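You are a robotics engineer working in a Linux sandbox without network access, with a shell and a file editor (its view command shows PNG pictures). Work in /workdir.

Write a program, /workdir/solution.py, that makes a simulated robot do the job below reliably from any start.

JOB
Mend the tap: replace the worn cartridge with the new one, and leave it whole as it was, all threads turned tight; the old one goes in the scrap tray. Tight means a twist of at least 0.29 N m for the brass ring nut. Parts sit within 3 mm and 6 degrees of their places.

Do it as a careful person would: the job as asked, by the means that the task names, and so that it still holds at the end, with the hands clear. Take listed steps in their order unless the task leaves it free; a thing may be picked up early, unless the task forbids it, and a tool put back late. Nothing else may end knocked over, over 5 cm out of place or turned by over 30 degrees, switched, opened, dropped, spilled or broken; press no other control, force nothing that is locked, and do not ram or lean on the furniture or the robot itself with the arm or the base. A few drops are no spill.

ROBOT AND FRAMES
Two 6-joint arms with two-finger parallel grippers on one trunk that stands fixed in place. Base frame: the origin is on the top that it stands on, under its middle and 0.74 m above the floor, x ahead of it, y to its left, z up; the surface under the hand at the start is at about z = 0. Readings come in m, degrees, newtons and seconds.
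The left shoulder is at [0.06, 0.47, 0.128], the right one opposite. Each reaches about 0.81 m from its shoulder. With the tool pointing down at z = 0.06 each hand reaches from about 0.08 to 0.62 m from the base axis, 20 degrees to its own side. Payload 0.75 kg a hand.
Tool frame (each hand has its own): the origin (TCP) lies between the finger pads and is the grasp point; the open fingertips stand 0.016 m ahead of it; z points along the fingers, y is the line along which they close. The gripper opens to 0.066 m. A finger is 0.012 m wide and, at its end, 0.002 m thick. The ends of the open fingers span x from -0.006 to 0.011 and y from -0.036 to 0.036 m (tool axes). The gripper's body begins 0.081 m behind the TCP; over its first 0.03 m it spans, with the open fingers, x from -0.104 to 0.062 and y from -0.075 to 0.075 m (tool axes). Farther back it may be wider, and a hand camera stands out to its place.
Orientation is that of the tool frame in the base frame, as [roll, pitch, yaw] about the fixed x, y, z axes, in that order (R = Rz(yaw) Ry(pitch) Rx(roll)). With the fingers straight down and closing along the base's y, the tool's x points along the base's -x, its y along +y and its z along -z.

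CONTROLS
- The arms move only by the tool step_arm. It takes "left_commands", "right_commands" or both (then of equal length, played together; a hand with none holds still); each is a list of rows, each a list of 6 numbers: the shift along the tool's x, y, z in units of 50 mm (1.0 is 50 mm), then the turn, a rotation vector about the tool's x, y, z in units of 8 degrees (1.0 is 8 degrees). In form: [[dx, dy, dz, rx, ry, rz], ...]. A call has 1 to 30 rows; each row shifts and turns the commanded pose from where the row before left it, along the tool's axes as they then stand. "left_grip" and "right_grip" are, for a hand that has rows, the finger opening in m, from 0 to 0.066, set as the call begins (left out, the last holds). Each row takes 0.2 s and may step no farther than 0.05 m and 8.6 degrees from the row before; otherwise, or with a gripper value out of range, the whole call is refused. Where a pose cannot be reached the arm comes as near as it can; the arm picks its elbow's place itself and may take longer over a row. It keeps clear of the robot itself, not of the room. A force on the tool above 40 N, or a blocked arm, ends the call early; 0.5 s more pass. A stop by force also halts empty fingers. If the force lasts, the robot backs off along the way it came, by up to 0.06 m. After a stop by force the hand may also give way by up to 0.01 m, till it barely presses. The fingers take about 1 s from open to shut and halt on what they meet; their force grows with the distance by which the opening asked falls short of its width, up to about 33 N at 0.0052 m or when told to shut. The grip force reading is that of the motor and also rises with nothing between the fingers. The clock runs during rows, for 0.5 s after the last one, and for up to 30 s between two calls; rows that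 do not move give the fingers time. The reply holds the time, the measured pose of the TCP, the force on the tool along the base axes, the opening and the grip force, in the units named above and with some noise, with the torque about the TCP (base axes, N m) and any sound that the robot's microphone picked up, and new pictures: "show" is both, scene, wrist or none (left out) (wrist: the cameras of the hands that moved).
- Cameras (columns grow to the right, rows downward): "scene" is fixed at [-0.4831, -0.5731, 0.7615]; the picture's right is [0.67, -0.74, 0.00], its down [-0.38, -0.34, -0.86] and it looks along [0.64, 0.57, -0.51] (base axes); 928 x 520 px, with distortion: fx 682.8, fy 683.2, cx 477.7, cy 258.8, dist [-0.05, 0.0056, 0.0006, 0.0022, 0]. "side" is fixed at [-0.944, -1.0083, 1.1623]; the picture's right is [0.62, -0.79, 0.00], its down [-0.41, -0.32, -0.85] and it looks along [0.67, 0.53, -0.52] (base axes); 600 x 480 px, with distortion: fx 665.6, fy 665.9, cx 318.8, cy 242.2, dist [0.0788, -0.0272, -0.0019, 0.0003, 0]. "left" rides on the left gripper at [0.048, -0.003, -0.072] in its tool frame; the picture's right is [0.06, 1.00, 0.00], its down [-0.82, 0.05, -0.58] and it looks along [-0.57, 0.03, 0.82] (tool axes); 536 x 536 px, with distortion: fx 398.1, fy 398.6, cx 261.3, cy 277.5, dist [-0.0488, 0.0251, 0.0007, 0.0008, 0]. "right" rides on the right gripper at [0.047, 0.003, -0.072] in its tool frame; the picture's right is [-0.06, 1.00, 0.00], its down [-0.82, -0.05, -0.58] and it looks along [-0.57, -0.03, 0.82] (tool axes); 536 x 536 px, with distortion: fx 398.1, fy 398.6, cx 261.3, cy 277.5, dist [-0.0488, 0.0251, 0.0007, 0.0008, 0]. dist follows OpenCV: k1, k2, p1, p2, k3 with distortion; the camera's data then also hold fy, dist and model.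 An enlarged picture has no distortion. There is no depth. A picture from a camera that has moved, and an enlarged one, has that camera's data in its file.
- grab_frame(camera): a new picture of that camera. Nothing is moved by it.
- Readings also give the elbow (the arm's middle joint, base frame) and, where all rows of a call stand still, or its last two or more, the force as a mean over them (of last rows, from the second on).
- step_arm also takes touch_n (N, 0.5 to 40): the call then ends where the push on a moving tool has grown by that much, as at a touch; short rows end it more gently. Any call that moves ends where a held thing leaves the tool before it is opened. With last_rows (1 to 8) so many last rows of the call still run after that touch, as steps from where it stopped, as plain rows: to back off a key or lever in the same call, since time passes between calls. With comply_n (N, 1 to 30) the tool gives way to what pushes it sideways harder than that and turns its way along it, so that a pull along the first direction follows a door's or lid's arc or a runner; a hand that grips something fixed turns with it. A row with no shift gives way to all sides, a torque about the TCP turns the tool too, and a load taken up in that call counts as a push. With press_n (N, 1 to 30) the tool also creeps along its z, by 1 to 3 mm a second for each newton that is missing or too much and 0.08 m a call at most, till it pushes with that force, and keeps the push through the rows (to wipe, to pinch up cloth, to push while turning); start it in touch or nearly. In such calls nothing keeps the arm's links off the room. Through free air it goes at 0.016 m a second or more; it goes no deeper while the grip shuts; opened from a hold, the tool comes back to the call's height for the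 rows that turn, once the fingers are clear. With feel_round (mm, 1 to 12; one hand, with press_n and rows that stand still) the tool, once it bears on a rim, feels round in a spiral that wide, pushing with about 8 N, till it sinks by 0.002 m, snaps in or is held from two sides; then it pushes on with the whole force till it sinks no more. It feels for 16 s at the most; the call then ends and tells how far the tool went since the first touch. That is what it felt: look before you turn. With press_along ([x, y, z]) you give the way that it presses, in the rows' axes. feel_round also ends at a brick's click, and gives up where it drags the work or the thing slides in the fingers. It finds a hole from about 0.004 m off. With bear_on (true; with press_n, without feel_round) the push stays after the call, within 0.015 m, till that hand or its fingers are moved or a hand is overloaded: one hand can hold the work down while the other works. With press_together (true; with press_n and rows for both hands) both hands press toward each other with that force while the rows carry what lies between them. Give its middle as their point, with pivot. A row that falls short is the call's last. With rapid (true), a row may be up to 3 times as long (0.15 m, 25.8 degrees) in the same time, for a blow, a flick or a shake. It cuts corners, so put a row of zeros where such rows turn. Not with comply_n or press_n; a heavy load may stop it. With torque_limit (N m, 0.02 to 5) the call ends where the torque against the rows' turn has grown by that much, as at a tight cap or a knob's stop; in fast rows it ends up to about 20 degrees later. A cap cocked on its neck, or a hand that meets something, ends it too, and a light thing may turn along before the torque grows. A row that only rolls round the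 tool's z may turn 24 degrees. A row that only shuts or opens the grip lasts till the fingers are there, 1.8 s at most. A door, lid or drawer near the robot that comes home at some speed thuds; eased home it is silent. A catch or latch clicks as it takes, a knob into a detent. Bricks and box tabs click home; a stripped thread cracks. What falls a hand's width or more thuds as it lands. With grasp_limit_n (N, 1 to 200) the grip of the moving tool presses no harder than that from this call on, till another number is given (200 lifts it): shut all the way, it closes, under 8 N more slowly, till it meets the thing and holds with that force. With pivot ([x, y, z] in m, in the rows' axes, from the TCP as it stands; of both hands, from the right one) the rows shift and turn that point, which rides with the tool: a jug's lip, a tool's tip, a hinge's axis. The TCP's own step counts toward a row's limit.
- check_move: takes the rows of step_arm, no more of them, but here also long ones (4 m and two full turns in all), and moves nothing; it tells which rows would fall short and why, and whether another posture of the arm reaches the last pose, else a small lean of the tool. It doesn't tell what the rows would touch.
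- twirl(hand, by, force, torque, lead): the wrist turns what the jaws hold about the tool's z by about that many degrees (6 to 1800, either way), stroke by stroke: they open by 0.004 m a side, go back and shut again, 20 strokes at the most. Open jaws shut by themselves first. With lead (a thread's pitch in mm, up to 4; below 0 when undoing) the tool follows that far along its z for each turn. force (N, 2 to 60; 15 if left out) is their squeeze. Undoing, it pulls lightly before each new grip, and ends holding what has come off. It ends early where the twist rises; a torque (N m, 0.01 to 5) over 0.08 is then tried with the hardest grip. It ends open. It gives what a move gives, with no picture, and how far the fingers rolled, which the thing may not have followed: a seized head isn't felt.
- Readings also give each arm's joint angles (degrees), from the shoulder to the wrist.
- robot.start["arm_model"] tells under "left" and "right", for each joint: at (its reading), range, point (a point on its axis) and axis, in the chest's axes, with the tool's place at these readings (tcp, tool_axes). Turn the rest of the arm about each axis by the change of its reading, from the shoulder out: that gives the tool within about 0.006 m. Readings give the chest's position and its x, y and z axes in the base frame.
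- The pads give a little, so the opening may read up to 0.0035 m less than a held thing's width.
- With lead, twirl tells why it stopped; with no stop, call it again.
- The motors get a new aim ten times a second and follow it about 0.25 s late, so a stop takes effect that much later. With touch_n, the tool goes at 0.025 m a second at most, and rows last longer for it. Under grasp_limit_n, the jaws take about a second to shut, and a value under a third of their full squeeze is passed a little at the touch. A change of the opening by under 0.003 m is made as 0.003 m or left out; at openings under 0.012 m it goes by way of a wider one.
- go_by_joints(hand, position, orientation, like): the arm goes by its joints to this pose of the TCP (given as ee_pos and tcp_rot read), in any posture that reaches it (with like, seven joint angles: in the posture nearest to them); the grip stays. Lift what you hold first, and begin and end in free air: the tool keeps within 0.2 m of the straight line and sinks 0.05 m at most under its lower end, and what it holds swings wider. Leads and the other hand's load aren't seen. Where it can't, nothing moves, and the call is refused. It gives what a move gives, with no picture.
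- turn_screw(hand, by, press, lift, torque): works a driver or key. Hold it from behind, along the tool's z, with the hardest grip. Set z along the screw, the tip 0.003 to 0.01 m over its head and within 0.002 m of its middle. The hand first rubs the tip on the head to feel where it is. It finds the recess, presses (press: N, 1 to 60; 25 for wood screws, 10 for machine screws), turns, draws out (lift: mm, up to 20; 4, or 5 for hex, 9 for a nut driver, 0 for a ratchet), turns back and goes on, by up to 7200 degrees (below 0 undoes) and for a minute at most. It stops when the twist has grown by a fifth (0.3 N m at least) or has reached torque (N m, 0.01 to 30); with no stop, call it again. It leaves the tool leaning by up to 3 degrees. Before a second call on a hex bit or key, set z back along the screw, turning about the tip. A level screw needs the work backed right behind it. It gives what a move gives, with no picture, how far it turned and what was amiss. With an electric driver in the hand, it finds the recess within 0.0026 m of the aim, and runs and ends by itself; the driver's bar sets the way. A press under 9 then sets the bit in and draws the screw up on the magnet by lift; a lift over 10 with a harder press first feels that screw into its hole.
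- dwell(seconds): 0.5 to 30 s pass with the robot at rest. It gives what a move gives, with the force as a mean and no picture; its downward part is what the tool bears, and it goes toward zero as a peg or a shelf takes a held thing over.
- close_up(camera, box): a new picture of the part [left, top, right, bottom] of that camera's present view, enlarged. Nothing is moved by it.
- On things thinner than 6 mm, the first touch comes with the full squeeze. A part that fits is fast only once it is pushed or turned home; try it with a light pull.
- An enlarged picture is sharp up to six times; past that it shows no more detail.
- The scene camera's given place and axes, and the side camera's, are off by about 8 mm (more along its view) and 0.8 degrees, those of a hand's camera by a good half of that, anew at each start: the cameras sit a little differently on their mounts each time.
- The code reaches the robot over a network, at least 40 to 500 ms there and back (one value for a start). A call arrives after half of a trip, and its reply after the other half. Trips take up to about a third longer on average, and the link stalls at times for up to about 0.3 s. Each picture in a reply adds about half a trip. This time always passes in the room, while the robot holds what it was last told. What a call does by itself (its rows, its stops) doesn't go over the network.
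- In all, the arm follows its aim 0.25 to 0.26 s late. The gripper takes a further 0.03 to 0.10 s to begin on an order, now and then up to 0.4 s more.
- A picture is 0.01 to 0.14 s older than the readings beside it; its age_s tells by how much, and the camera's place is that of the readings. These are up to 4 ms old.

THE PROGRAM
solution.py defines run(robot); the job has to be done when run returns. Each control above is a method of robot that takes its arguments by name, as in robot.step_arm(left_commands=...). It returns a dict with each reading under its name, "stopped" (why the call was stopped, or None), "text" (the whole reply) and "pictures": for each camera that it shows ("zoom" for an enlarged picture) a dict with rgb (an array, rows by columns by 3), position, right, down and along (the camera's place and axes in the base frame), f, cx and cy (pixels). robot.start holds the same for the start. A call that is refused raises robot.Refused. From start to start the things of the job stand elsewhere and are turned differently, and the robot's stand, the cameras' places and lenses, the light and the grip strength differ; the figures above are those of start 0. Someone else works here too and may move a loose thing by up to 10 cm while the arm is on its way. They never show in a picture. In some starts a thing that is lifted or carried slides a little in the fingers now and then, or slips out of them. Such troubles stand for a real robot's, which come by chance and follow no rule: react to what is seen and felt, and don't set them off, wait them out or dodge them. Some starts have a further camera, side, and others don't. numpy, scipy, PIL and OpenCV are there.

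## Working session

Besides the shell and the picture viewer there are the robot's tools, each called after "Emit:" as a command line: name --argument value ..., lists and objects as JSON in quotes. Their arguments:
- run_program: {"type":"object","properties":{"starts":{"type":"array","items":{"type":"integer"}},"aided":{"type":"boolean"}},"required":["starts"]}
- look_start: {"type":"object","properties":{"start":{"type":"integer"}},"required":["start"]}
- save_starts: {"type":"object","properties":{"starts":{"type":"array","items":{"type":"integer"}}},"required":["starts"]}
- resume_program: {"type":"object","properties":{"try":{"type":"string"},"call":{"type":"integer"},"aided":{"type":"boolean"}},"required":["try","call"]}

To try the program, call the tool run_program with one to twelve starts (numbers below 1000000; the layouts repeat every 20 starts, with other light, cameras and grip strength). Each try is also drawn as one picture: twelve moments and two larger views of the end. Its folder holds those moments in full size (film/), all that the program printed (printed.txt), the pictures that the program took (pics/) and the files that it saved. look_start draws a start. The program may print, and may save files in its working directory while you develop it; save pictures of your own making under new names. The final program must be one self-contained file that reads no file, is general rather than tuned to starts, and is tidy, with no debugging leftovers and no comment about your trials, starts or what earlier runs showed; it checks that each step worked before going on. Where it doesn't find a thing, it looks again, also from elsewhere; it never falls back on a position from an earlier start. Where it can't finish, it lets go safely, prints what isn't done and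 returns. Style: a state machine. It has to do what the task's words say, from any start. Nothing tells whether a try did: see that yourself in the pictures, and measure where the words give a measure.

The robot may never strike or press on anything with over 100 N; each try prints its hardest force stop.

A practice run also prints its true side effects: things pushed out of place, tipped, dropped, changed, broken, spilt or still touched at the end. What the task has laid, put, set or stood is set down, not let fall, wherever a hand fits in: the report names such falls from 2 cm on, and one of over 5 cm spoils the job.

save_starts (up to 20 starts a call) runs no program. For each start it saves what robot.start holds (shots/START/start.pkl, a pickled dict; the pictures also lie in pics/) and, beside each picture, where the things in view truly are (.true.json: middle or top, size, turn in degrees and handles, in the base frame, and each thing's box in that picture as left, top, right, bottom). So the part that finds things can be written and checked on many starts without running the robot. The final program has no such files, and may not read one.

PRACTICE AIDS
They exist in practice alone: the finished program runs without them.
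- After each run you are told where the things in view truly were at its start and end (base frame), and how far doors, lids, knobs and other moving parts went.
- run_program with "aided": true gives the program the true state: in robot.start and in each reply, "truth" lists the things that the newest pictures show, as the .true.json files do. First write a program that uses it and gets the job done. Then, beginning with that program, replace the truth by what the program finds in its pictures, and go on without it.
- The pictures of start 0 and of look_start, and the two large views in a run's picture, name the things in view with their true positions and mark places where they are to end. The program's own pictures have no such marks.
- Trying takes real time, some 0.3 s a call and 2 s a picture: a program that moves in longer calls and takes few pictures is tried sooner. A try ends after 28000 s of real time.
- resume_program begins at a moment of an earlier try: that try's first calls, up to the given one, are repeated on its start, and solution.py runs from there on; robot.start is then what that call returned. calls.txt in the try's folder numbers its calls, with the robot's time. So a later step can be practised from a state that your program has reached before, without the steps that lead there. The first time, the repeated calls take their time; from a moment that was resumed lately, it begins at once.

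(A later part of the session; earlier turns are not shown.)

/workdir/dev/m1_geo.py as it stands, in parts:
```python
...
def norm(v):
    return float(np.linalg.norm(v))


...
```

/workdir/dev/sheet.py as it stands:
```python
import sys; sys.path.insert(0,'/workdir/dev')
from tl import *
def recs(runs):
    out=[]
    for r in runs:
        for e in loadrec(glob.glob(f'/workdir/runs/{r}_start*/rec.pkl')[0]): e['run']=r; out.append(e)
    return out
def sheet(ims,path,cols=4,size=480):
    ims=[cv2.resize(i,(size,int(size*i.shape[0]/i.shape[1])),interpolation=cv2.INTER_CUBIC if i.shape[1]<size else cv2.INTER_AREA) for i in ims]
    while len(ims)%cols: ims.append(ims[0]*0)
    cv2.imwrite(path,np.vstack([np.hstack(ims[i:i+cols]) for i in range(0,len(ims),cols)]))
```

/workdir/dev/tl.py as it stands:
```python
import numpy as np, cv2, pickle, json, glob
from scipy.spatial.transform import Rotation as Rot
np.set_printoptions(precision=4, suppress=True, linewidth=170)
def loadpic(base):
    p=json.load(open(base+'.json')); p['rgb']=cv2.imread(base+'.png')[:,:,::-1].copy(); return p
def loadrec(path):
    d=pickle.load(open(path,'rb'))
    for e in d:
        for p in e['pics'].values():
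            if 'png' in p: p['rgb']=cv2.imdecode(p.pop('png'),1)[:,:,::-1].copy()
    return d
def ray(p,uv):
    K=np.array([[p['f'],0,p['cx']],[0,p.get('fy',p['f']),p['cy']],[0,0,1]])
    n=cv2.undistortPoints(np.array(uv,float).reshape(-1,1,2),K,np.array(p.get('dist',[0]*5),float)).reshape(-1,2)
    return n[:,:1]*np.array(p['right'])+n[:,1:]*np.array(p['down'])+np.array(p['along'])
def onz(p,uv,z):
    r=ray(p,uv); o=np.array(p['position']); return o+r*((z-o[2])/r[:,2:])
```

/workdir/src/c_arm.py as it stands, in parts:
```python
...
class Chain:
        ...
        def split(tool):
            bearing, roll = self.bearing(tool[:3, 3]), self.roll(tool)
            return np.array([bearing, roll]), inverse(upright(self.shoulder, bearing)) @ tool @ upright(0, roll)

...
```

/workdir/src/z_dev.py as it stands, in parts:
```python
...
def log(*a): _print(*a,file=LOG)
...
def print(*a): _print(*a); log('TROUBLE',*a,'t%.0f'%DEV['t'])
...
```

```bash
cd /workdir; python3 dev/verdict.py 50; awk '/^== pick_up lever/{f=1} f' runs/050_start65/log.txt | grep -v "      step\|CHECK" | cut -c1-260 | head -130
```

```text
050_start222 z 4 82 103 123 100 140 160 | twist 0.61-0.01(4) | inspect 0.69 0.59 0.86 0.57 0.66 | put n1 r2 w1 d1 l2 b1 | Fmax 31 home 1
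050_start227 z 4 82 103 123 100 140 160 | twist 0.54-0.01(9) | inspect 0.73 0.61 0.93 0.77 0.86 | put n1 r1 w1 d1 l3! b1 | Fmax 30 home 2
050_start316 z 4 82 103 123 100 140 160 | twist 0.58-0.04(4) | inspect 0.79 0.68 0.86 0.76 0.85 | put n1 r1 w2 w1 d1 l1 b1 | Fmax 31 home 1
050_start336 z 4 82 103 123 100 140 160 | twist 0.62-0.05(5) | inspect 0.74 0.64 0.88 0.81 0.87 | put n1 r1 w1 d1! d1 l2! b1 | Fmax 30 home 2
050_start65 z 4 82 103 123 100 140 160 | twist 0.58-0.02(6) | inspect 0.77 0.64 0.92 0.83 0.73 0.51 | put n1 r1 w1 d1 l3! l1! b1 | Fmax 33 home 3
050_start66 z 4 82 103 123 100 140 160 | twist 0.54-0.04(4) | inspect 0.75 0.62 0.78 0.75 0.53 | put n0 n1 r1 w1 d1 l3! b1 | Fmax 29 home 2
050_start75 z 4 82 103 123 100 140 160 | twist 0.53-0.01(4) | inspect 0.81 0.64 0.84 0.81 0.48 | put n1 r0 r1 w1 d1 l3! b1 | Fmax 31 home 2
== pick_up lever t1179 cpu40
  WAY left grip 0 lean 0 (x-0.00 y+0.00) from tilt 0 cpu40
    travel left [-34.3 182.4  81.2] tilt[-0.2  0.3] hd-45 t1182
    part#78 0.67 d [-0.7  0.4  2. ] [-0.   0.   1.5] at [-31.9 183.8   1.1] tilt[0. 0.] hd137 tilt 0 [([0.264, 0.308, 0.017], 0.0, 46.0, 0)]
    settle [-32.4 182.7  64.1] tilt[ 0.  -0.1] hd-43 miss [-0.5 -1.1  0.2]
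    part#79 0.72 d [ 0.   0.1 -0.8] [-0.   0.   0.1] at [-31.9 183.9   0.3] tilt[0. 0.] hd137 tilt 0 [([0.264, 0.308, 0.017], 0.0, 46.0, 0)]
    settle [-32.4 182.7  64.1] tilt[ 0.  -0.1] hd-43 miss [-0.5 -1.2  1. ]
    settle [-32.6 183.6  42.6] tilt[-0.  -0.2] hd-43 miss [-0.7 -0.3 -0.7]
    settle [-31.4 184.   23.5] tilt[ 0.1 -0.1] hd-43 miss [0.5 0.1 0.2]
    grip 0 -> 47.2 32.7
    held#80 0.62  d [-0.3  0.1  0.7] [-0.1  0.6  0.4] tilt 0 [([0.265, 0.308, 0.048], 0.031, 44.0, 0)]
== put_on lever t1203 cpu41
    travel left [  5.2  -1.3 195.1] tilt[-0.6 -0.1] hd-179 t1211
    held#81 0.65  d [-0.4 -0.   0.8] [0.  0.5 0.4] tilt 0 [([0.239, 0.15, 0.189], 0.172, -92.0, 0)]
    settle [  0.8   0.2 188. ] tilt[-0.4  0.1] hd-180 miss [ 0.4  0.1 -0.1]
    push to 159.0 (7,) left 18.5 [  0.3  -0.2 177.5] tilt[-0.5 -0.2] hd-180 F 12.1 held [ -0.1  -0.3 153.5] tilt[0.  0.2] hd0
    held#82 0.64  d [-0.4 -0.   0.8] [0.  0.4 0.5] tilt 0 [([0.234, 0.151, 0.185], 0.168, -92.0, 0)]
    settle [  2.    0.5 188.3] tilt[-0.3  0.1] hd-179 miss [0.1 0.5 0.2]
    push to 159.0 (7,) left 18.8 [  0.2  -0.4 177.8] tilt[-0.5 -0.1] hd-180 F 11.5 held [ -0.2  -0.5 153.8] tilt[0.  0.1] hd-0
    held#83 0.64  d [-0.5 -0.   0.8] [0.  0.4 0.5] tilt 0 [([0.236, 0.152, 0.187], 0.17, -92.0, 0)]
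    settle [ -1.2  -0.1 187.8] tilt[-0.4  0.1] hd-180 miss [-0.2 -0.1 -0.3]
    push to 159.0 (7,) left 5.2 [ -0.4   0.1 164.2] tilt[-0.3 -0.4] hd-179 F 14.2 held [ -0.8  -0.1 140.2] tilt[-0.1  0.3] hd0
    push to 159.0 (18, 'snap', 0.002) left 0.2 [ -0.3  -0.2 159.2] tilt[-0.6 -0.1] hd-179 F 21.1 held [ -0.8  -0.2 135.2] tilt[0.2 0. ] hd0
    grip 66 -> 66.0 0.1
== press_home lever t1284 cpu43
    travel left [  1.2  -3.3 196.7] tilt[-0.2  0.3] hd-59 t1289
    settle [  1.5  -3.4 192.2] tilt[-0.  0.] hd-59 miss [-0.3 -0.5 -0.8]
    ! t1307 None ['heard: snap']
    push to 178.0 (27, 'snap', 0.002) left 3.4 [  1.7  -3.  181.4] tilt[ 0.1 -0.3] hd-59 F 24.0 
== inspect lever t1312 cpu43
    part#84 0.83 d [ 0.4 -0.4 -0.3] [ 0.   0.  -5.8] at [  0.4  -0.4 139.7] tilt[0. 0.] hd-6 tilt 0 [([0.233, 0.152, 0.157], 0.14, -94.0, 0)]
    travel left [  0.5   1.4 260.8] tilt[ 0.3 -0.2] hd-137 t1317
  LEVER YAW -4.5 [([0.233, 0.152, 0.157], 0.14, -94.0, 0)]
TROUBLE inspect: the lever does not show on its seat t1317
== recover lever t1317 cpu43
== find lever t1317 cpu43
    travel left [-46.7  33.1 241. ] tilt[-0.  -0.3] hd-59 t1322
    strays#86 [array([193.3,  76.8]), array([360.1,  60.1])]
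    travel left [-123.1  -57.3  164.2] tilt[-0.1  0.1] hd-16 t1326
    ! t1329 None ['heard: pop']
    FORGET [-5.1  0.1  0.2 -3.  -0.3 -3.6] [ 76.4   1.1 100.1   0.6  79.5   2.7]
    travel left [-135.4  -30.9  168.9] tilt[-2.7 -1.1] hd-72 t1329
    ! t1334 stopped in row 18 (left hand): the arm was blocked (hand on something outside); the commanded pose is now the measured one ['stopped in row 18 (left hand): the arm was blocked (hand on something outside); the commanded pose is now the measured one'
    FORGET [  3.4 -13.5  18.7   1.   -4.2 103.2] [  73.    14.8   81.4   -0.3   83.7 -100.6]
TROUBLE find: the left arm was stopped: stopped in row 18 (left hand): the arm was blocked (hand on something outside); the commanded pose is now the measured one t1334
== recover lever t1334 cpu44
    grip 66 -> 66.0 0.1
== find lever t1339 cpu44
    travel left [-43.1  35.5 242.1] tilt[0. 0.] hd-59 t1344
    strays#89 [array([248.4,   9.9]), array([357.4,  58.7]), array([ 299.1, -591.4])]
    travel left [ -70.8 -123.1  164.7] tilt[ 0.  -0.3] hd-12 t1348
    travel left [-40.8 -87.  165.4] tilt[0.3 0. ] hd-67 t1352
    travel left [  2.3 -91.6 167.3] tilt[-0.1  0. ] hd-122 t1355
  MADE OUT [90, 91, 92] 180 0.27 [292.2 -48.   -0.8] tilt 176 cpu 8 [([0.24, 0.129, 0.158], 0)]
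    travel left [  41.8 -105.   164.3] tilt[0. 0.] hd26 t1369
    travel left [ 58.2 -44.5 164.7] tilt[-0.   0.1] hd-53 t1374
    travel left [101.4 -35.2 167.8] tilt[ 0. -0.] hd-109 t1377
  MADE OUT [93, 94, 95] 180 0.19 [335.2 105.3   3.2] tilt 90 cpu 9 [([0.24, 0.129, 0.158], 0)]
    travel left [ -72.2 -124.6  166.6] tilt[-0.2  0.2] hd-12 t1391
    travel left [-40.7 -88.9 169.4] tilt[0.1 0.1] hd-67 t1394
    travel left [  3.9 -92.2 173. ] tilt[-0.1 -0. ] hd-122 t1398
  MADE OUT [96, 97, 98] 1260 0.60 [298.2 -40.8  36. ] tilt 72 cpu 42 [([0.24, 0.129, 0.158], 0)]
== pick_up lever t1398 cpu104
  WAY right grip 145 lean 45 (x+0.66 y+0.27) from tilt 72 cpu105
    travel left [ 26.4 331.6 331.3] tilt[-0.1 -0.1] hd0 t1434
    travel right [  14.8 -236.1  117.1] tilt[ 3.9 39.9] hd-79 t1440
    part#99 0.22 d [-11.7  18.1   0.1] [  0.    0.  -11.2] at [  22.1 -157.3    8.1] tilt[ -5.2 -54.2] hd-52 tilt 72 [([0.24, 0.129, 0.158], 0.141, -54.0, 0)]
== find lever t1440 cpu105
    travel right [  49.2 -230.6  165.7] tilt[-0.3 -0.1] hd117 t1451
    travel right [   3.8 -229.5  160.9] tilt[-0.2 -0.6] hd62 t1454
    travel right [ -22.8 -189.9  166.4] tilt[-0.3  0.2] hd6 t1458
  MADE OUT [100, 101, 102] 180 0.38 [292.6 -85.5  25.2] tilt 90 cpu 8 [([0.24, 0.129, 0.158], 0)]
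    travel right [   8.2 -219.   238.4] tilt[ 0.2 -0.1] hd61 t1470
    strays#103 [array([300.3, 423.1])]
    travel right [  30.5 -610.6  332.8] tilt[0.5 0.6] hd1 t1476
    travel left [ 25.7 325.9 331. ] tilt[ 0.2 -0.1] hd0 t1479
    travel left [ -6.7 205.4 330.3] tilt[-0.1  0.1] hd-29 t1482
    travel left [-96.5 115.2 329.9] tilt[ 0.  -0.1] hd-60 t1485
    travel left [-217.    81.9  328.3] tilt[0.4 0.5] hd-90 t1488
    travel left [ 22.2 330.8 328.9] tilt[-0.1 -0.2] hd0 t1493
    travel right [  33.5 -614.3  330.8] tilt[0.3 0.2] hd0 t1494
    travel right [  -0.4 -494.7  329.2] tilt[-0.3 -0.5] hd31 t1497
    travel right [ -88.7 -406.1  329.7] tilt[-0.1 -0.2] hd60 t1500
    travel right [-208.3 -374.3  329.6] tilt[0.2 0.1] hd91 t1503
    travel right [  29.8 -614.8  333.2] tilt[0.5 0.3] hd1 t1508
    strays#111 [array([-112.1,  334.2]), array([307.5, 350.8]), array([-220.2,  563.9])]
    strays#110 [array([281.5, 396.7])]
    strays#109 []
    strays#108 [array([ 253.9, -604.3]), array([ 464.3, -610.9]), array([ 635.5, -674.1])]
    strays#107 [array([-115. , -332.7]), array([-215., -607.]), array([ -75.9, -667.2])]
    strays#106 [array([289.8,   3.4])]
    strays#105 []
    strays#104 []
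    travel left [-360.5  213.2  241. ] tilt[ 0.2 -0.2] hd-141 t1514
    strays#112 []
    travel left [ -2.4 229.7 237.9] tilt[-0.6  0. ] hd-25 t1520
    strays#113 []
    travel left [-464.3  408.5  236.6] tilt[ 0.5 -0.3] hd162 t1528
    strays#114 []
    travel left [ 17.4 330.1 333.3] tilt[ 0.4 -0.5] hd0 t1536
    travel right [ -45.  -727.3  241.2] tilt[ 0.7 -0. ] hd-35 t1540
    strays#115 [array([ 162.9, -605.8])]
    travel right [-146.1 -774.4  161.7] tilt[0.1 0.6] hd28 t1544
    travel right [ -68.6 -714.9  167. ] tilt[ 0.3 -0.5] hd-132 t1550
  MADE OUT [116, 117] 180 0.35 [ 121.9 -630.2   31.7] tilt 90 cpu 5 [([0.24, 0.129, 0.158], 0)]
    travel right [ 161.3 -740.8  241.4] tilt[-0.  0.] hd-19 t1561
    strays#118 []
    travel right [   2.6 -106.   277.2] tilt[ 9.5 26.5] hd123 t1570
    travel right [ -35.9 -112.7  265.1] tilt[ 9.3 26.2] hd71 t1574
    travel right [-69.3 -82.  280.4] tilt[ 9.2 27.3] hd21 t1577
  MADE OUT [119, 120, 121] 810 0.82 [252.7 130.2 156.5] tilt 4 cpu 11 [([0.24, 0.129, 0.158], 0)]
== pick_up lever t1577 cpu132
  WAY left grip 122 lean 4 (x+0.03 y+0.06) from tilt 4 cpu133
    travel right [  32.8 -611.3  334.2] tilt[0.8 0.6] hd1 t1596
    travel left [-46.9 -25.7 225.7] tilt[ 3.6 -1.5] hd-144 t1602
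    part#122 0.22 d [-14.7  -9.   -1.4] [ 0. -0.  2.] at [-13.6  -9.5 137.2] tilt[-0.3  4. ] hd38 tilt 4 [([0.24, 0.129, 0.158], 0.141, -54.0, 0)]
== find lever t1602 cpu133
    travel left [-41.1  21.4 240.7] tilt[0.1 0.2] hd-61 t1607
    strays#123 [array([245.2,  22.8]), array([357.5,  72.3]), array([ 286.5, -590.5])]
    travel left [ 25.4 327.5 330. ] tilt[ 0.1 -0.2] hd1 t1612
    travel right [   4.9 -164.8  165.4] tilt[ 0.4 -0. ] hd125 t1619
    travel right [ -42.1 -168.7  158.4] tilt[-0.4 -0.7] hd70 t1622
    travel right [ -73.1 -135.3  166.6] tilt[0.1 0.1] hd15 t1626
  MADE OUT [124, 125, 126] 180 0.28 [289.   76.4   9.7] tilt 90 cpu 7 [([0.24, 0.129, 0.158], 0)]
    travel right [  97.2 -137.7  161. ] tilt[5.  9.1] hd116 t1639
    travel right [  50.3 -137.9  148.3] tilt[4.4 8. ] hd62 t1642
    travel right [ 24.7 -99.3 161.4] tilt[4.9 9. ] hd7 t1646
  MADE OUT [127, 128, 129] 180 0.30 [338.6 119.7   4.7] tilt 90 cpu 8 [([0.24, 0.129, 0.158], 0)]
    travel right [   1.6 -163.4  165.3] tilt[-0.2 -0.4] hd125 t1660
    travel right [ -43.2 -168.   168.5] tilt[ 0.1 -0. ] hd70 t1664
```

```bash
cd /workdir; awk '/^== pick_up lever/{f=1} f' runs/050_start65/log.txt | grep -v "      step\|CHECK\|travel\|strays" | cut -c1-220 | sed -n '58,140p'; python3 dev/show.py -4 050_start65: 84 85 86 96 97 119 120 122
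```

```text
  WAY right grip 114 lean 62 (x-0.60 y-0.64) from tilt 123 cpu195
== pick_up lever t1667 cpu195
  WAY right grip 114 lean 62 (x-0.60 y-0.64) from tilt 123 cpu196
    part#133 0.05 d [-13.7  -2.5   2. ] [ -0.    0.  -13.3] at [-12.2 -63.8  20.2] tilt[-11. -47.] hd-113 tilt 123 [([0.24, 0.129, 0.158], 0.141, -54.0, 0)]
== find lever t1707 cpu196
  MADE OUT [134, 135, 136] 180 0.28 [260.7  97.1   4.5] tilt 0 cpu 8 [([0.24, 0.129, 0.158], 0)]
  MADE OUT [151, 152, 153] 810 0.82 [252.7 130.2 156.5] tilt 4 cpu 11 [([0.24, 0.129, 0.158], 0)]
== pick_up lever t1832 cpu218
  WAY left grip 150 lean 4 (x+0.03 y+0.06) from tilt 4 cpu219
    part#154 0.63 d [-12.4  -9.2  -2.7] [-0.   0.  -0.9] at [-11.3  -9.7 135.9] tilt[-0.1  4. ] hd36 tilt 4 [([0.24, 0.129, 0.158], 0.141, -55.0, 0)]
    settle [-78.8 -51.7 202.6] tilt[ 3.4 -1.6] hd-144 miss [-1.2  0.9 -0.1]
    part#155 0.67 d [-5.6 -4.4 -2.2] [-0.  -0.  -0.1] at [-16.8 -14.2 133.7] tilt[-0.1  4. ] hd35 tilt 4 [([0.24, 0.129, 0.158], 0.141, -55.0, 0)]
    settle [-82.7 -57.4 200.8] tilt[ 3.4 -1.9] hd-144 miss [ 0.4 -0.5  0.3]
    settle [-82.9 -57.9 191.6] tilt[ 3.5 -1.8] hd-144 miss [-0.2 -0.8 -0.9]
    settle [-81.3 -57.5 173.2] tilt[ 3.5 -1.7] hd-144 miss [0.2 0.2 0.7]
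    grip 0 -> 18.2 32.9
    push to 189.3 (25,) left -0.6 [-78.8 -56.1 189.9] tilt[ 3.4 -1.5] hd-143 F -11.1 held [-14.9 -11.3 150.4] tilt[-0.2  3.8] hd36
    held#156 0.55  d [-1.5  1.2  0.8] [-0.  -0.2  1. ] tilt 2 [([0.241, 0.132, 0.17], 0.143, -58.0, 10)]
== lay_down lever t1891 cpu220
  PLACE left [214.1 283.4  37.2] lean 4 (x+0.07 y+0.00) tilt 0 cpu220
    ! t1896 stopped in row 9 (left hand): the held thing left the tool; the commanded pose is now the measured one ['stopped in row 9 (left hand): the held thing left the tool; the commanded pose is now the measured one'
    FORGET [ 12.9  20.4 -24.    1.    3.7  14.8] [ 59.6 -14.4 110.   -6.1  83.2 -88.5]
TROUBLE lay_down: the left arm was stopped: stopped in row 9 (left hand): the held thing left the tool; the commanded pose is now the measured one t1896
== recover lever t1896 cpu220
    grip 0 -> 0.0 18.9
    grip 22 -> 22.1 0.1
== find lever t1902 cpu220
  MADE OUT [171, 172, 173] 810 0.83 [256.  165.3 155. ] tilt 0 cpu 13 [([0.246, 0.178, 0.158], 0)]
== pick_up lever t1995 cpu235
  WAY left grip 1 lean 0 (x-0.00 y+0.00) from tilt 0 cpu235
    part#174 0.75 d [ 0.4 -1.9  3.2] [0. 0. 6.] at [ -0.2  -0.4 141.2] tilt[0. 0.] hd-45 tilt 0 [([0.246, 0.178, 0.158], 0.141, -141.0, 0)]
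    settle [  2.2  -1.4 204.4] tilt[0.1 0.3] hd-46 miss [0.2 1.1 0.4]
    part#175 0.81 d [-0.2  0.3  0.3] [0.  0.  0.5] at [ -0.3  -0.1 141.5] tilt[0. 0.] hd-45 tilt 0 [([0.246, 0.178, 0.158], 0.141, -141.0, 0)]
    settle [  2.1  -1.8 205.7] tilt[0.  0.2] hd-45 miss [0.3 0.4 1.5]
    settle [  1.8  -1.6 183.1] tilt[-0.   0.3] hd-45 miss [ 0.   0.7 -0.4]
    settle [  2.1  -2.2 163.2] tilt[ 0.2 -0.1] hd-45 miss [ 0.3  0.1 -0.3]
    grip 0 -> 46.9 32.9
    push to 169.8 (25,) left -1.7 [  2.7  -2.8 171.6] tilt[ 0.4 -0.4] hd-45 F -2.5 held [  0.1  -0.3 149.9] tilt[-0.4  0.4] hd-45
    held#176 0.69  d [-0.2  0.1  1. ] [-0.1  0.3  0.2] tilt 0 [([0.247, 0.178, 0.186], 0.169, -141.0, 0)]
== lay_down lever t2042 cpu236
  PLACE left [274.2 334.6  22.7] lean 0 (x-0.01 y-0.00) tilt 0 cpu236
    held#177 0.77  d [-0.2  0.   1. ] [0.1 0.2 0.1] tilt 0 [([0.245, 0.308, 0.044], 0.027, -35.0, 0)]
    settle [ -0.2 190.7  40.8] tilt[0.2 0.2] hd61 miss [-0.8  0.2  1.1]
    push to 2.7 (4,) left 19.3 [  0.  190.9  22. ] tilt[0.  0.3] hd61 F 15.5 held [ -1.7 188.   -0.7] tilt[ 0. -0.] hd61
    grip 66 -> 66.0 0.1
    part#178 0.81 d [-0.4  0.   0.9] [-0.   0.  -2.1] at [ -2.  188.    0.3] tilt[-0.  0.] hd58 tilt 0 [([0.246, 0.307, 0.017], 0.0, -35.0, 0)]
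== pick_up lever t2066 cpu237
  WAY left grip 0 lean 0 (x+0.00 y-0.00) from tilt 0 cpu237
    part#179 0.55 d [-0.1 -1.1 -3.6] [-0.   0.  -5.8] at [ -1.8 186.9  -4.2] tilt[-0.  0.] hd55 tilt 0 [([0.246, 0.307, 0.017], 0.0, -35.0, 0)]
    settle [ -1.7 186.9  56.7] tilt[-0.3  0.1] hd-125 miss [ 0.1  0.  -1.9]
    part#180 0.88 d [-0.1  0.5  4. ] [ 0.  -0.   0.4] at [ -2.  187.4  -0.2] tilt[-0.  0.] hd55 tilt 0 [([0.246, 0.307, 0.017], 0.0, -35.0, 0)]
    settle [ -2.1 187.7  63.1] tilt[0.1 0.1] hd-125 miss [-0.1  0.4  0.5]
    settle [ -2.  187.5  42.3] tilt[-0.   0.1] hd-125 miss [-0.1  0.1 -0.5]
    settle [ -1.5 187.2  23.5] tilt[-0.1  0.1] hd-125 miss [ 0.4 -0.2  0.7]
    grip 0 -> 47.5 33.0
    held#181 0.76  d [-0.3  0.1  0.5] [0.  0.5 0.8] tilt 1 [([0.247, 0.307, 0.047], 0.03, -36.0, 0)]
== put_on lever t2094 cpu238
    held#182 0.66  d [-0.5  0.   0.5] [ 0.   0.2 -0.4] tilt 0 [([0.233, 0.149, 0.187], 0.17, -90.0, 0)]
    settle [  0.6   0.4 189. ] tilt[-0.3  0.1] hd180 miss [-0.1  0.3  0.8]
    push to 159.2 (7,) left 5.2 [ -0.2  -0.1 164.4] tilt[-0.1 -0.2] hd179 F 12.9 held [ -0.9  -0.2 140.2] tilt[-0.1  0.2] hd-0
    push to 159.2 (18, 'snap', 0.002) left 5.1 [ -0.2  -0.1 164.3] tilt[-0.1 -0.2] hd179 F 20.0 held [ -0.9  -0.2 140.1] tilt[-0.1  0.2] hd-0
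    grip 66 -> 66.0 0.1
== press_home lever t2126 cpu238
    settle [  2.1  -2.8 191.9] tilt[ 0.2 -0.1] hd-59 miss [ 0.4  0.1 -1.1]
    ! t2149 None ['heard: snap']
    push to 178.0 (27, 'snap', 0.002) left 3.5 [  0.6  -3.  181.5] tilt[-0.  -0.1] hd-60 F 22.4 
    ! t2151 None ['heard: pop']
    ! t2152 None ['heard: snap']
== inspect lever t2154 cpu239
    part#183 0.73 d [-0.  -0.  -0.4] [0.  0.  1.9] at [ -0.   -0.  139.6] tilt[0. 0.] hd2 tilt 0 [([0.233, 0.151, 0.157], 0.14, -91.0, 0)]
== pick_up button t2154 cpu239
  WAY left grip 0 lean 0 (x-0.00 y+0.00) from tilt 0 cpu239
    part#184 0.99 d [-0.2  0.9  2. ] [-0.  0.  1.] at [-223.2   65.     2.7] tilt[ 0. -0.] hd106 tilt 0 [([0.049, 0.216, 0.008], 0.0, -104.0, 0)]
    settle [-223.7   65.4   52.9] tilt[0.  0.2] hd-74 miss [-0.5  0.4 -0.3]
    part#185 0.97 d [ 0.1 -0.3 -0.6] [ 0.  -0.  -0.1] at [-223.1   64.7    2.1] tilt[ 0. -0.] hd106 tilt 0 [([0.049, 0.216, 0.008], 0.0, -104.0, 0)]
    settle [-223.7   65.4   52.9] tilt[0.  0.2] hd-74 miss [-0.6  0.7  0.2]
    settle [-223.8   64.5   48.2] tilt[0.1 0.1] hd-74 miss [-0.7 -0.2  0.5]
    settle [-223.4   64.9   26.9] tilt[ 0.1 -0.3] hd-74 miss [-0.3  0.2 -0.7]
    grip 0 -> 20.5 32.4
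    held#186 1.00  d [-0.6  0.   1.6] [-0.   0.2 -0. ] tilt 0 [([0.049, 0.215, 0.04], 0.032, -104.0, 0)]
== put_on button t2170 cpu239
    held#187 1.00  d [-0.4 -0.1  1.2] [ 0.  -0.3  0. ] tilt 0 [([0.273, 0.15, 0.188], 0.18, -91.0, 0)]
    settle [  0.2   0.5 199.8] tilt[-0.2  0.1] hd-60 miss [ 0.4  0.  -0.2]
```

View /tmp/a.png

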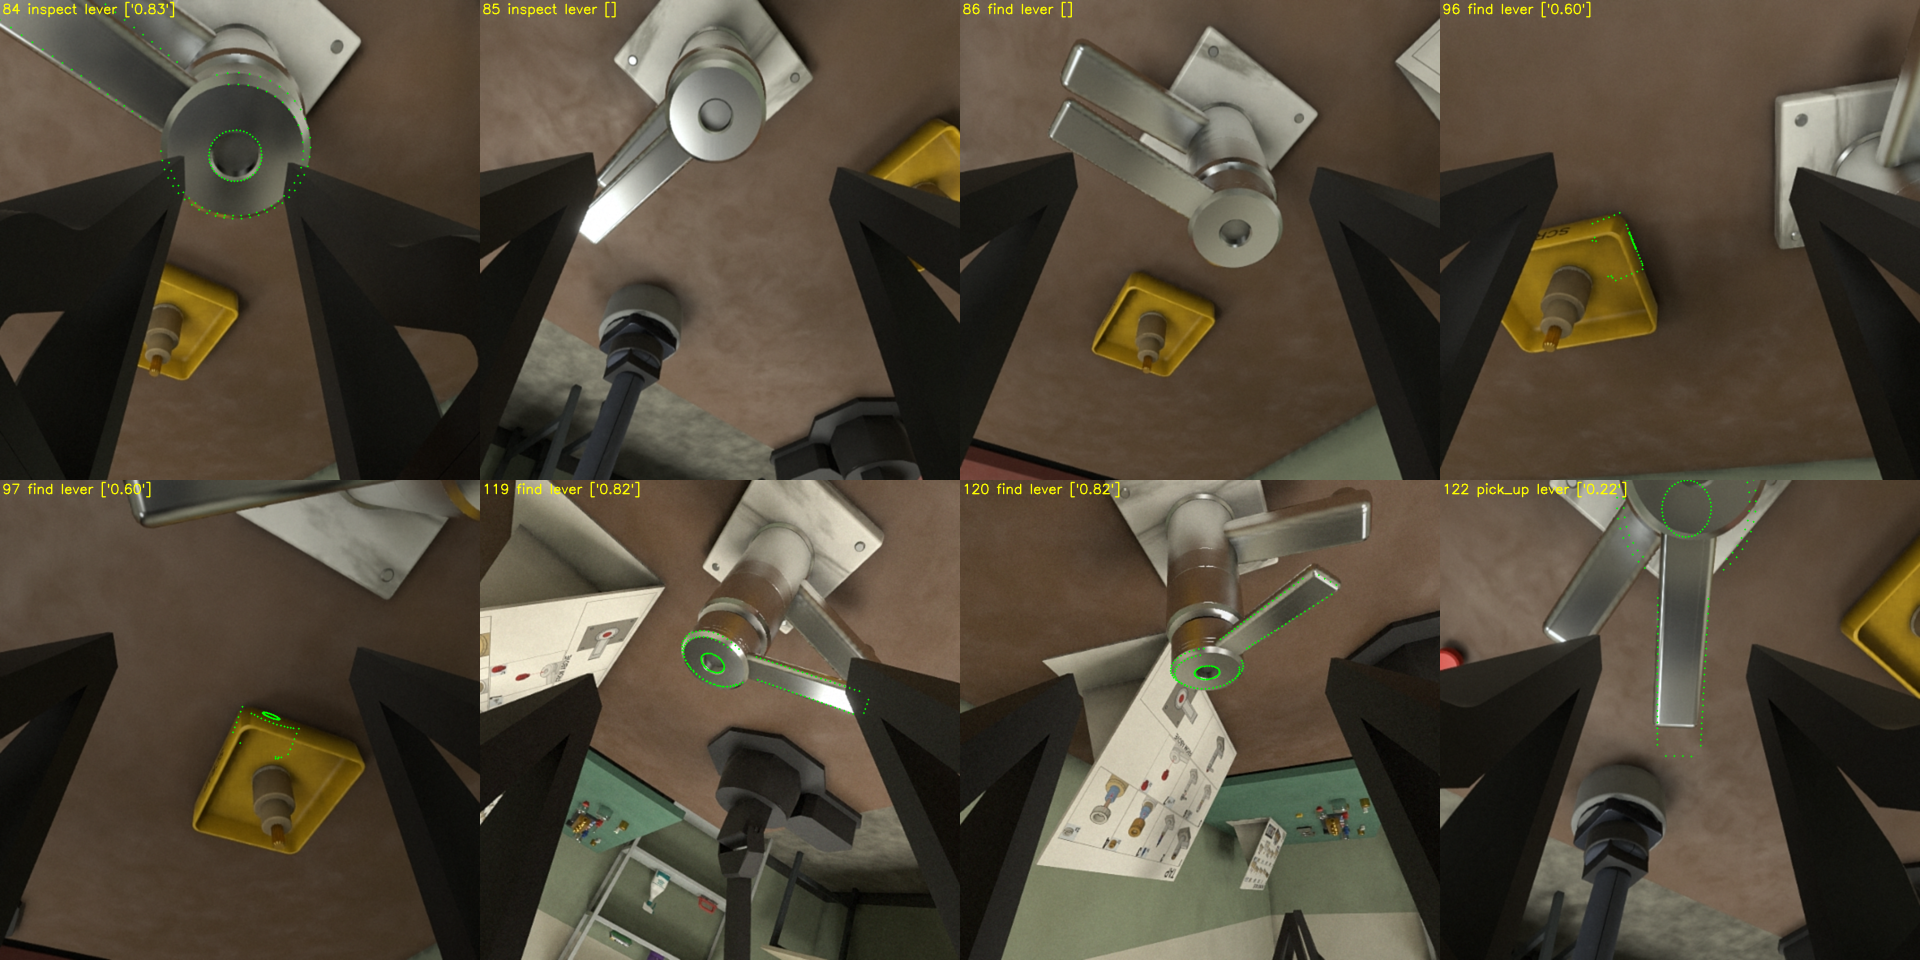

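```bash
cd /workdir; python3 - <<'E'
import glob,re
import numpy as np
rows=[]
for d in sorted(glob.glob('/workdir/runs/0[345]*_start*/log.txt')):
    part=None
    for l in open(d):
        if l.startswith('== '): part=' '.join(l.split()[2:-2])
        m=re.match(r'\s*MADE OUT \[(.*?)\] (\d+) (\S+) \[(.*?)\] tilt (\d+) cpu \d+ (.*)',l)
        if m:
            p=np.array(m[4].split(),float); t=re.findall(r'\(\[(.*?)\], (\d+)\)',m[6])
            e=np.linalg.norm(np.array(t[0][0].split(','),float)*1e3-p) if t else -1
            rows.append((d.split('/')[-2],part,int(m[2]),float(m[3]),p[2],e))
print(len(rows))
print('high (on the tap):'); [print(' ',r[0],r[1],r[2],r[3],'z%.0f err%.0f'%r[4:]) for r in rows if r[4]>85]
print('false and >0.45:'); [print(' ',r[0],r[1],r[2],r[3],'z%.0f err%.0f'%r[4:]) for r in rows if r[5]>30 and r[3]>0.45]
print('true and <0.62:'); [print(' ',r[0],r[1],r[2],r[3],'z%.0f err%.0f'%r[4:]) for r in rows if 0<=r[5]<20 and r[3]<0.62 and r[0]>'040']
E
```

```text
645
high (on the tap):
  032_start47 worn cartridge 118 0.44 z116 err245
  032_start47 worn cartridge 46 0.38 z113 err244
  033_start56 ring nut 118 0.57 z116 err5
  033_start56 ring nut 47 0.57 z117 err5
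  034_start62 lever 810 0.64 z155 err11
  035_start66 lever 810 0.26 z141 err213
  035_start66 lever 180 0.31 z137 err237
  035_start66 button 118 0.37 z171 err-1
  035_start66 button 84 0.37 z172 err-1
  035_start66 button 118 0.19 z163 err-1
  035_start66 button 84 0.21 z156 err-1
  035_start66 button 118 0.37 z172 err-1
  035_start66 button 84 0.31 z165 err-1
  035_start66 button 118 0.16 z161 err-1
  035_start66 button 84 0.23 z158 err-1
  035_start66 button 118 0.21 z161 err1251
  035_start66 button 84 0.21 z156 err1237
  035_start66 button 118 0.21 z168 err-1
  035_start66 button 84 0.37 z171 err-1
  037_start79 lever 810 0.62 z157 err17
  038_start90 lever 810 0.36 z151 err320
  038_start90 lever 180 0.32 z137 err325
  038_start90 lever 810 0.36 z153 err242
  038_start90 lever 180 0.35 z139 err235
  041_start227 dome 118 0.46 z112 err167
  041_start227 dome 47 0.48 z111 err166
  041_start227 dome 118 0.45 z112 err163
  041_start227 dome 47 0.42 z107 err164
  043_start316 button 118 0.2 z171 err248
  043_start316 button 84 0.2 z154 err224
  043_start336 worn cartridge 118 0.5 z116 err147
  043_start336 worn cartridge 46 0.47 z94 err149
  043_start336 button 118 0.92 z173 err3
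  047_start336 ring nut 118 0.64 z115 err3
  047_start336 ring nut 118 0.68 z116 err4
  047_start65 lever 810 0.86 z156 err8
  049_start316 lever 810 0.3 z146 err285
  049_start316 lever 180 0.32 z141 err246
  049_start316 lever 810 0.3 z146 err259
  049_start316 lever 180 0.3 z167 err267
  049_start65 lever 810 0.3 z142 err285
  049_start65 lever 180 0.38 z140 err279
  049_start65 lever 810 0.29 z142 err284
  049_start65 lever 180 0.31 z144 err266
  049_start65 lever 810 0.29 z141 err315
  049_start65 lever 180 0.36 z139 err282
  049_start65 lever 810 0.31 z156 err264
  049_start65 lever 180 0.32 z146 err273
  049_start65 lever 810 0.33 z151 err264
  049_start65 lever 180 0.3 z141 err287
  049_start65 lever 810 0.3 z142 err294
  049_start65 lever 180 0.38 z139 err284
  049_start66 lever 810 0.31 z151 err308
  049_start66 lever 180 0.3 z144 err313
  050_start227 ring nut 118 0.62 z117 err6
  050_start227 worn cartridge 118 0.45 z114 err246
  050_start227 worn cartridge 46 0.4 z105 err244
  050_start65 lever 810 0.82 z156 err13
  050_start65 lever 810 0.82 z156 err13
  050_start65 lever 810 0.83 z155 err16
false and >0.45:
  041_start227 dome 118 0.46 z112 err167
  041_start227 dome 47 0.57 z14 err500
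  041_start227 dome 47 0.48 z111 err166
  043_start336 worn cartridge 118 0.5 z116 err147
  043_start336 worn cartridge 46 0.47 z94 err149
  049_start65 lever 180 0.51 z-4 err76
  050_start65 lever 1260 0.6 z36 err217
  050_start65 lever 1260 0.65 z29 err150
true and <0.62:
  041_start227 dome 47 0.55 z22 err7
  041_start227 dome 47 0.56 z22 err6
  041_start227 dome 47 0.48 z22 err19
  041_start227 dome 47 0.56 z22 err7
  041_start227 dome 47 0.53 z22 err6
  041_start227 dome 47 0.56 z22 err6
  041_start227 dome 47 0.56 z22 err7
  043_start336 button 84 0.6 z15 err7
  043_start336 worn cartridge 46 0.55 z28 err10
  048_start347 lever 180 0.61 z14 err6
  049_start222 button 84 0.6 z15 err8
  049_start316 lever 180 0.57 z13 err14
  049_start316 lever 180 0.58 z12 err15
  049_start66 lever 180 0.47 z15 err16
  049_start66 lever 180 0.46 z14 err16
  049_start75 button 84 0.42 z12 err5
```

```bash
cd /workdir; cat src/b_cam.py
```

```text
# ---------------------------------------------------------------- pictures

# How an edge shows: the colour weights that fall from inside to outside; ANY is any change of colour.
PALE, RED, BLUE, YELLOW, DARK, ANY = range(6)
CONTRAST = np.array([[0, 0, 1], [1, -1, 0], [-0.7, 0, 0.7], [0.5, 0.3, -0.8], [-1, 0, 0], [0, 0, 0]])


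class View:
    """A picture and the pose of its camera (x right, y down, z along)."""

    def __init__(self, picture):
        axes = rigid(np.array([picture["right"], picture["down"], picture["along"]], float).T)
        self.pose = frame(picture["position"], axes)
        self.focal = np.array([picture["f"], picture.get("fy", picture["f"])], float)
        self.centre = np.array([picture["cx"], picture["cy"]], float)
        self.dist = np.array(picture.get("dist", np.zeros(5)), float)
        self.rgb = np.asarray(picture["rgb"]).astype(np.float32)
        self.size = np.array(self.rgb.shape[1::-1])
        self.hidden = np.zeros(self.rgb.shape[:2], np.float32)

    @lru_cache(maxsize=8)
    def blurred(self, width):
        return cv2.GaussianBlur(self.rgb, (0, 0), width)

    def project(self, points):
        """Pixels of points given in the camera's own frame."""
        flat = points[..., :2] / np.maximum(points[..., 2:], 1e-3)
        x, y = flat[..., 0], flat[..., 1]
        k1, k2, p1, p2, k3 = self.dist
        r2 = np.minimum(x * x + y * y, 2.0)
        bulge = 1 + r2 * (k1 + r2 * (k2 + r2 * k3))
        bent = [x * bulge + 2 * p1 * x * y + p2 * (r2 + 2 * x * x), y * bulge + p1 * (r2 + 2 * y * y) + 2 * p2 * x * y]
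        return np.stack(bent, -1) * self.focal + self.centre

    def pixels(self, points):
        return self.project(apply(inverse(self.pose), points))

    def scale(self, point):
        """Pixels per metre at a point of the base frame."""
        return self.focal[0] / max(apply(inverse(self.pose), point)[2], 0.03)

    def on_level(self, pixel, height):
        """The point at that height which shows at the pixel."""
        matrix = np.array([[self.focal[0], 0, self.centre[0]], [0, self.focal[1], self.centre[1]], [0, 0, 1]])
        flat = cv2.undistortPoints(np.array(pixel, float).reshape(1, 1, 2), matrix, self.dist).ravel()
        ray, eye = self.pose[:3, :3] @ np.r_[flat, 1], self.pose[:3, 3]
        return eye + ray * (height - eye[2]) / min(ray[2], -1e-3)

    @staticmethod
    def sample(image, pixels):
        rows = np.clip(pixels, -9, 9999).reshape(-1, pixels.shape[-2], 2).astype(np.float32)
        values = cv2.remap(image, rows[..., 0], rows[..., 1], cv2.INTER_LINEAR, borderMode=cv2.BORDER_REPLICATE)
        return values.reshape(pixels.shape[:-1] + image.shape[2:])

    def shows(self, pixels, margin=3):
        inside = ((pixels > margin) & (pixels < self.size - 1 - margin)).all(-1)
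        return inside & (self.sample(self.hidden, pixels) < 0.5)

    def hide(self, points, margin=0.0):
        """Rule out the part of the picture that a body with these corner points covers."""
        points = points[apply(inverse(self.pose), points)[:, 2] > 0.01]
        if len(points) > 2:
            corners = cv2.convexHull(np.round(self.pixels(points)).astype(np.int32))
            cv2.fillConvexPoly(self.hidden, corners, 1.0)
            cv2.polylines(self.hidden, [corners], True, 1.0, 1 + int(2 * margin * self.scale(points.mean(0))))

    def across(self, pixels, normals, reach):
        """Colours along each normal in half-pixel steps, smoothed along the edge."""
        steps = np.arange(-reach, reach + 0.01, 0.5)
        lines = pixels[:, None] + steps[None, :, None] * normals[:, None]
        along = normals[:, None, ::-1] * [1, -1]
        return steps, sum(self.sample(self.rgb, lines + k * along) for k in (-1.5, -0.5, 0.5, 1.5)) / 4

    def coloured(self, colour):
        r, g, b = self.blurred(0.8).transpose(2, 0, 1)
        return {RED: r - np.maximum(g, b) > 0.5 * (r + 20), BLUE: b - r > 0.35 * (b + 20),
                YELLOW: (np.minimum(r, g) - b > 0.55 * (g + 20)) & (g > 0.55 * r)}[colour]

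    def against(self, points):
        """Two masks: what has the tint seen at most of these points, and what has another and is not dark."""
        pixels = self.pixels(points)[:, None]
        pixels = pixels[self.shows(pixels)[:, 0]]
        if len(pixels) < 150:
            return np.zeros((2, *self.hidden.shape), bool)
        colours = self.blurred(1.0) + 5
        usual, light = np.median(self.sample(colours, pixels)[:, 0], 0), colours.sum(-1)
        alike = np.linalg.norm(colours / light[..., None] - usual / usual.sum(), axis=-1) < 0.05
        return alike, ~alike & (light > 0.6 * usual.sum()) & (self.hidden < 0.5)

    def blobs(self, mask, height, width):
        """Points at that height where a patch of the mask shows, about `width` across."""
        _, _, stats, middles = cv2.connectedComponentsWithStats(mask.astype(np.uint8))
        points = [(self.on_level(middle, height), area) for middle, area in zip(middles[1:], stats[1:, 4]) if area > 15]
        return [point for point, area in points if 0.4 < np.sqrt(area) / (width * self.scale(point)) < 1.7]

    def buttons(self):
        return self.blobs(self.coloured(RED), BUTTON_TOP, 0.02)


# ---------------------------------------------------------------- outlines

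class Edges:
    """Points on a model's edges, their outward normals and how each shows."""

    def __init__(self, points, normals, kinds):
        self.points, self.normals = points, normals
        self.kinds = np.broadcast_to(kinds, len(points))

    def __len__(self):
        return len(self.points)

    def __add__(self, other):
        return Edges(np.r_[self.points, other.points], np.r_[self.normals, other.normals],
                     np.r_[self.kinds, other.kinds])

    def only(self, keep):
        return Edges(self.points[keep], self.normals[keep], self.kinds[keep])

    def sparse(self):
        return self.only(slice(0, None, 2))

    def moved(self, pose):
        return Edges(apply(pose, self.points), self.normals @ pose[:3, :3].T, self.kinds)


NO_EDGES = Edges(np.zeros((0, 3)), np.zeros((0, 3)), ANY)


def line_edges(eye, start, end, outward, count, kind, rounding=0.0):
    start, end = np.array(start, float), np.array(end, float)
    normal = unit(np.cross(end - start, eye - start))
    normal *= np.sign(normal @ outward)
    points = start + np.linspace(0, 1, count)[:, None] * (end - start) + rounding * normal
    return Edges(points, np.tile(normal, (count, 1)), kind)


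def circle_edges(eye, radius, height, kind, count=48):
    angles = np.arange(count) * 2 * np.pi / count
    outward = np.c_[np.cos(angles), np.sin(angles), 0 * angles]
    points = outward * radius + UP * height
    normals = unit(np.cross(np.cross(UP, outward), eye - points))
    return Edges(points, normals * np.sign((normals * outward).sum(1))[:, None], kind)


def flank_edges(eye, radius, bottom, top, kind, count=6):
    """The two straight outlines of an upright cylinder."""
    edges, distance = NO_EDGES, norm(eye[:2])
    if distance > 1.2 * radius:
        for side in (-1, 1):
            outward = toward(np.arctan2(eye[1], eye[0]) + side * np.arccos(radius / distance))
            edges += line_edges(eye, outward * radius + UP * bottom, outward * radius + UP * top, outward, count, kind)
    return edges


def slab_edges(eye, size, corner, kind, rounding=0.002):
    """The outline of a slab on the table; `size` is its half length, half width and height."""
    edges = NO_EDGES
    for axis, side in ((0, 1), (0, -1), (1, 1), (1, -1)):
        outward, along = side * np.eye(3)[axis], np.eye(3)[1 - axis] * (size[1 - axis] - corner)
        beyond = eye @ outward > size[axis]
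        middle = outward * (size[axis] - rounding) + UP * (rounding if beyond else size[2] - rounding)
        edges += line_edges(eye, middle - along, middle + along, outward, 28, kind, rounding)
        if eye @ outward > size[axis] + 0.25 * eye[2]:
            crease = outward * (size[axis] - 0.0006) + UP * (size[2] - 0.0006)
            edges += line_edges(eye, crease - along, crease + along, outward, 20, ANY)
    return edges


def behind_cylinder(points, eye, radius, bottom, top):
    ray = eye - points
    a = (ray[:, :2] ** 2).sum(1) + 1e-12
    b = (points[:, :2] * ray[:, :2]).sum(1)
    room = b * b - a * ((points[:, :2] ** 2).sum(1) - radius ** 2)
    root = np.sqrt(np.maximum(room, 0))
    ends = (np.array([[bottom], [top]]) - points[:, 2]) / (ray[:, 2] + 1e-12)
    first = np.maximum(np.maximum((-b - root) / a, ends.min(0)), 0)
    last = np.minimum(np.minimum((-b + root) / a, ends.max(0)), 1)
    return (room > 0) & (last > first)


def behind_box(points, eye, low, high):
    ends = (np.array([low, high])[:, None] - points) / (eye - points + 1e-12)
    return np.minimum(ends.max(0).min(1), 1) > np.maximum(ends.min(0).max(1), 0)


def contrast(inner, outer, kinds):
    """How strongly edges of these kinds show between two colours; the edges run along the last axis but one."""
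    change = inner - outer
    strength = np.where(kinds == ANY, np.linalg.norm(change, axis=-1) / 1.7, (change * CONTRAST[kinds]).sum(-1))
    return strength / ((inner + outer).mean(-1) / 2 + 40)


def nearest_edges(view, edges, reach):
    """Where each edge point (camera frame) is seen: the strongest step within reach, nearer ones preferred."""
    pixels = view.project(edges.points)
    normals = unit(view.project(edges.points + 1e-4 * edges.normals) - pixels)
    steps, colours = view.across(pixels, normals, reach + 1)
    steps, strength = steps[1:-1], contrast(colours[:, :-2], colours[:, 2:], edges.kinds[:, None])
    middle = strength[:, 1:-1]
    peaks = (middle >= strength[:, :-2]) & (middle > strength[:, 2:])
    merit = np.where(peaks, np.minimum(middle, 0.25), 0) * np.exp(-(steps[1:-1] / reach) ** 2)
    best, rows = merit.argmax(1) + 1, np.arange(len(pixels))
    a, b, c = (strength[rows, best + k] for k in (-1, 0, 1))
    offsets = steps[best] + 0.25 * np.clip((a - c) / (a - 2 * b + c - 1e-9), -1, 1)
    weights = np.clip((b - 0.02) / 0.08, 0, 1) * (merit.max(1) > 0)
    return pixels + offsets[:, None] * normals, normals, weights


def sweep(view, edges, poses, stride, least=1.0):
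    """How well the edges show (up to 1) at each of many poses that lie about `stride` metres apart.

    Edges out of sight do not count against a pose while the share `least` of them is in sight.
    """
    if len(edges) < 8:
        return np.zeros(len(poses))
    if len(poses) > 900:
        return np.concatenate([sweep(view, edges, half, stride, least) for half in np.array_split(poses, 2)])
    gap = float(np.clip(round(0.8 * stride * view.scale(poses[len(poses) // 2, :3, 3])), 1.5, 24))
    poses = inverse(view.pose) @ poses
    swings = poses[:, :3, :3].transpose(0, 2, 1)
    points = edges.points @ swings + poses[:, None, :3, 3]
    pixels = view.project(points)
    normals = unit(view.project(points + 1e-4 * edges.normals @ swings) - pixels)
    inner, outer = (view.sample(view.blurred(gap / 2), pixels + side * gap * normals) for side in (-1, 1))
    strength, shown = np.clip(contrast(inner, outer, edges.kinds) / 0.3, -0.7, 1), view.shows(pixels)
    return (strength * shown).sum(1) / np.maximum(shown.sum(1), least * len(edges))


def search(view, outline, centres, moves, stride, least=1.0):
    """The best score and pose among all `moves` of all `centres`."""
    best = (-1.0, centres[0])
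    for centre in centres:
        edges = outline(apply(inverse(centre), view.pose[:3, 3]))
        scores = sweep(view, edges.sparse(), centre @ moves, stride, least)
        if scores.max() > best[0]:
            best = (scores.max(), centre @ moves[scores.argmax()])
    return best


class Fit:
    """A model's pose, fitted to a picture's edges under a Gaussian prior.

    `outline(eye)` gives the model's visible edges; `spread` is the prior's covariance for a nudge of `expected`.
    `share` tells how much of the outline the picture bears out, to within the model's own `roughness`; `support`
    is the length borne out less half the length that is not, in pixels.
    """

    NOISE = 0.6

    def __init__(self, view, outline, expected, spread, start=None, reaches=(5, 3, 2.5), roughness=0.0):
        whiten = np.linalg.cholesky(np.linalg.inv(spread)).T
        step = np.zeros(6) if start is None else step_of(inverse(expected) @ start)
        prior = inverse(view.pose) @ expected
        self.knowledge, self.share, self.support = np.zeros((6, 6)), 0.0, 0.0
        for reach in reaches:
            pose = prior @ nudge(step)
            edges = outline(inverse(pose)[:3, 3])
            if len(edges):
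                edges = edges.only(view.shows(view.project(apply(pose, edges.points))))
            if len(edges) < 16:
                self.share = 0.0
                break
            seen, normals, weights = nearest_edges(view, edges.moved(pose), reach)

            def misses(trial):
                return ((view.project(apply(prior @ nudge(trial), edges.points)) - seen) * normals).sum(1)

            rates = jacobian(misses, step, [1e-5] * 6)
            for scale in (reach / 2, reach / 3, reach / 4, reach / 5):
                miss = misses(step)
                trust = weights / (1 + (miss / scale) ** 2) ** 2 / max(self.NOISE, scale) ** 2
                self.knowledge = rates.T @ (rates * trust[:, None])
                step = step - np.linalg.solve(self.knowledge + whiten.T @ whiten,
                                              rates.T @ (miss * trust) + whiten.T @ whiten @ step)
            close = abs(misses(step)) < max(0.8, roughness * view.scale(expected[:3, 3]))
            borne = close & (weights > 0.25)
            self.share = borne.mean()
            shown, missing = (5 * len(np.unique(seen[which] // 5, axis=0)) for which in (borne, ~borne))
            self.support = shown - missing / 2
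        self.pose = expected @ nudge(step)


# ---------------------------------------------------------------- the fingers, in the tool frame

TIP = 0.016
PAD = np.array([0.003, 0, 0.011])       # the middle of the pads' ends
MIRRORS = (np.array([1, -1, 1]), np.array([1, 1, 1]))


def finger_lines(width):
    """One finger's three outlines as (start, end, outward); the other finger is its mirror image."""
    y = width / 2 - 0.0002
    back, back_way = np.array([-0.0023, y, TIP]), np.array([-0.371, 0.1047, -1])
    flank, flank_way = np.array([0.00766, y + 0.0018, TIP]), np.array([0.197, 0.4446, -1])
    return ((back + 0.002 * back_way, back + 0.04 * back_way, [-0.3, -1, 0]),
            ([-0.0008, y, TIP], [0.0076, y + 0.0002, TIP + 0.0003], [0, -1, 0.3]),
            (flank + 0.001 * flank_way, flank + 0.014 * flank_way, [1, 0.3, 1]))


def hide_fingers(view, mount, width):
    for mirror in MIRRORS:
        (back, low, _), _, (flank, high, _) = finger_lines(width)
        corners = np.array([back + 1.6 * (low - back), [-0.0026, width / 2, TIP], [0.0094, width / 2, TIP],
                            [0.0094, width / 2 + 0.002, TIP], flank + 3 * (high - flank)])
        pixels = view.project(apply(inverse(mount), corners * mirror))
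        aside = pixels[-1, 0] + 400 * mirror[1]
        polygon = np.r_[pixels, [[aside, pixels[-1, 1]], [aside, 2000], [pixels[0, 0], 2000]]]
        cv2.fillPoly(view.hidden, [np.round(polygon).astype(np.int32)], 1.0)
    view.hidden = cv2.dilate(view.hidden, np.ones((9, 9), np.uint8))


def find_mount(view, tool, width):
    """The camera's true pose in the tool frame, from the fingers' outlines; None where they are not made out."""
    def outline(eye):
        return sum((line_edges(eye, start * mirror, end * mirror, outward * mirror, count, DARK) for mirror in MIRRORS
                    for (start, end, outward), count in zip(finger_lines(width), (16, 8, 12))), NO_EDGES)

    shifts = span(0.015, 0.001)
    _, start = search(view, outline, [tool], nudges(shifts, shifts, shifts), 0.001)
    fit = Fit(view, outline, tool, spread_of(0.006, 0.3 * DEG), start, reaches=(6, 4, 2.5, 2))
    return inverse(fit.pose) @ view.pose if fit.share > 0.7 else None
```

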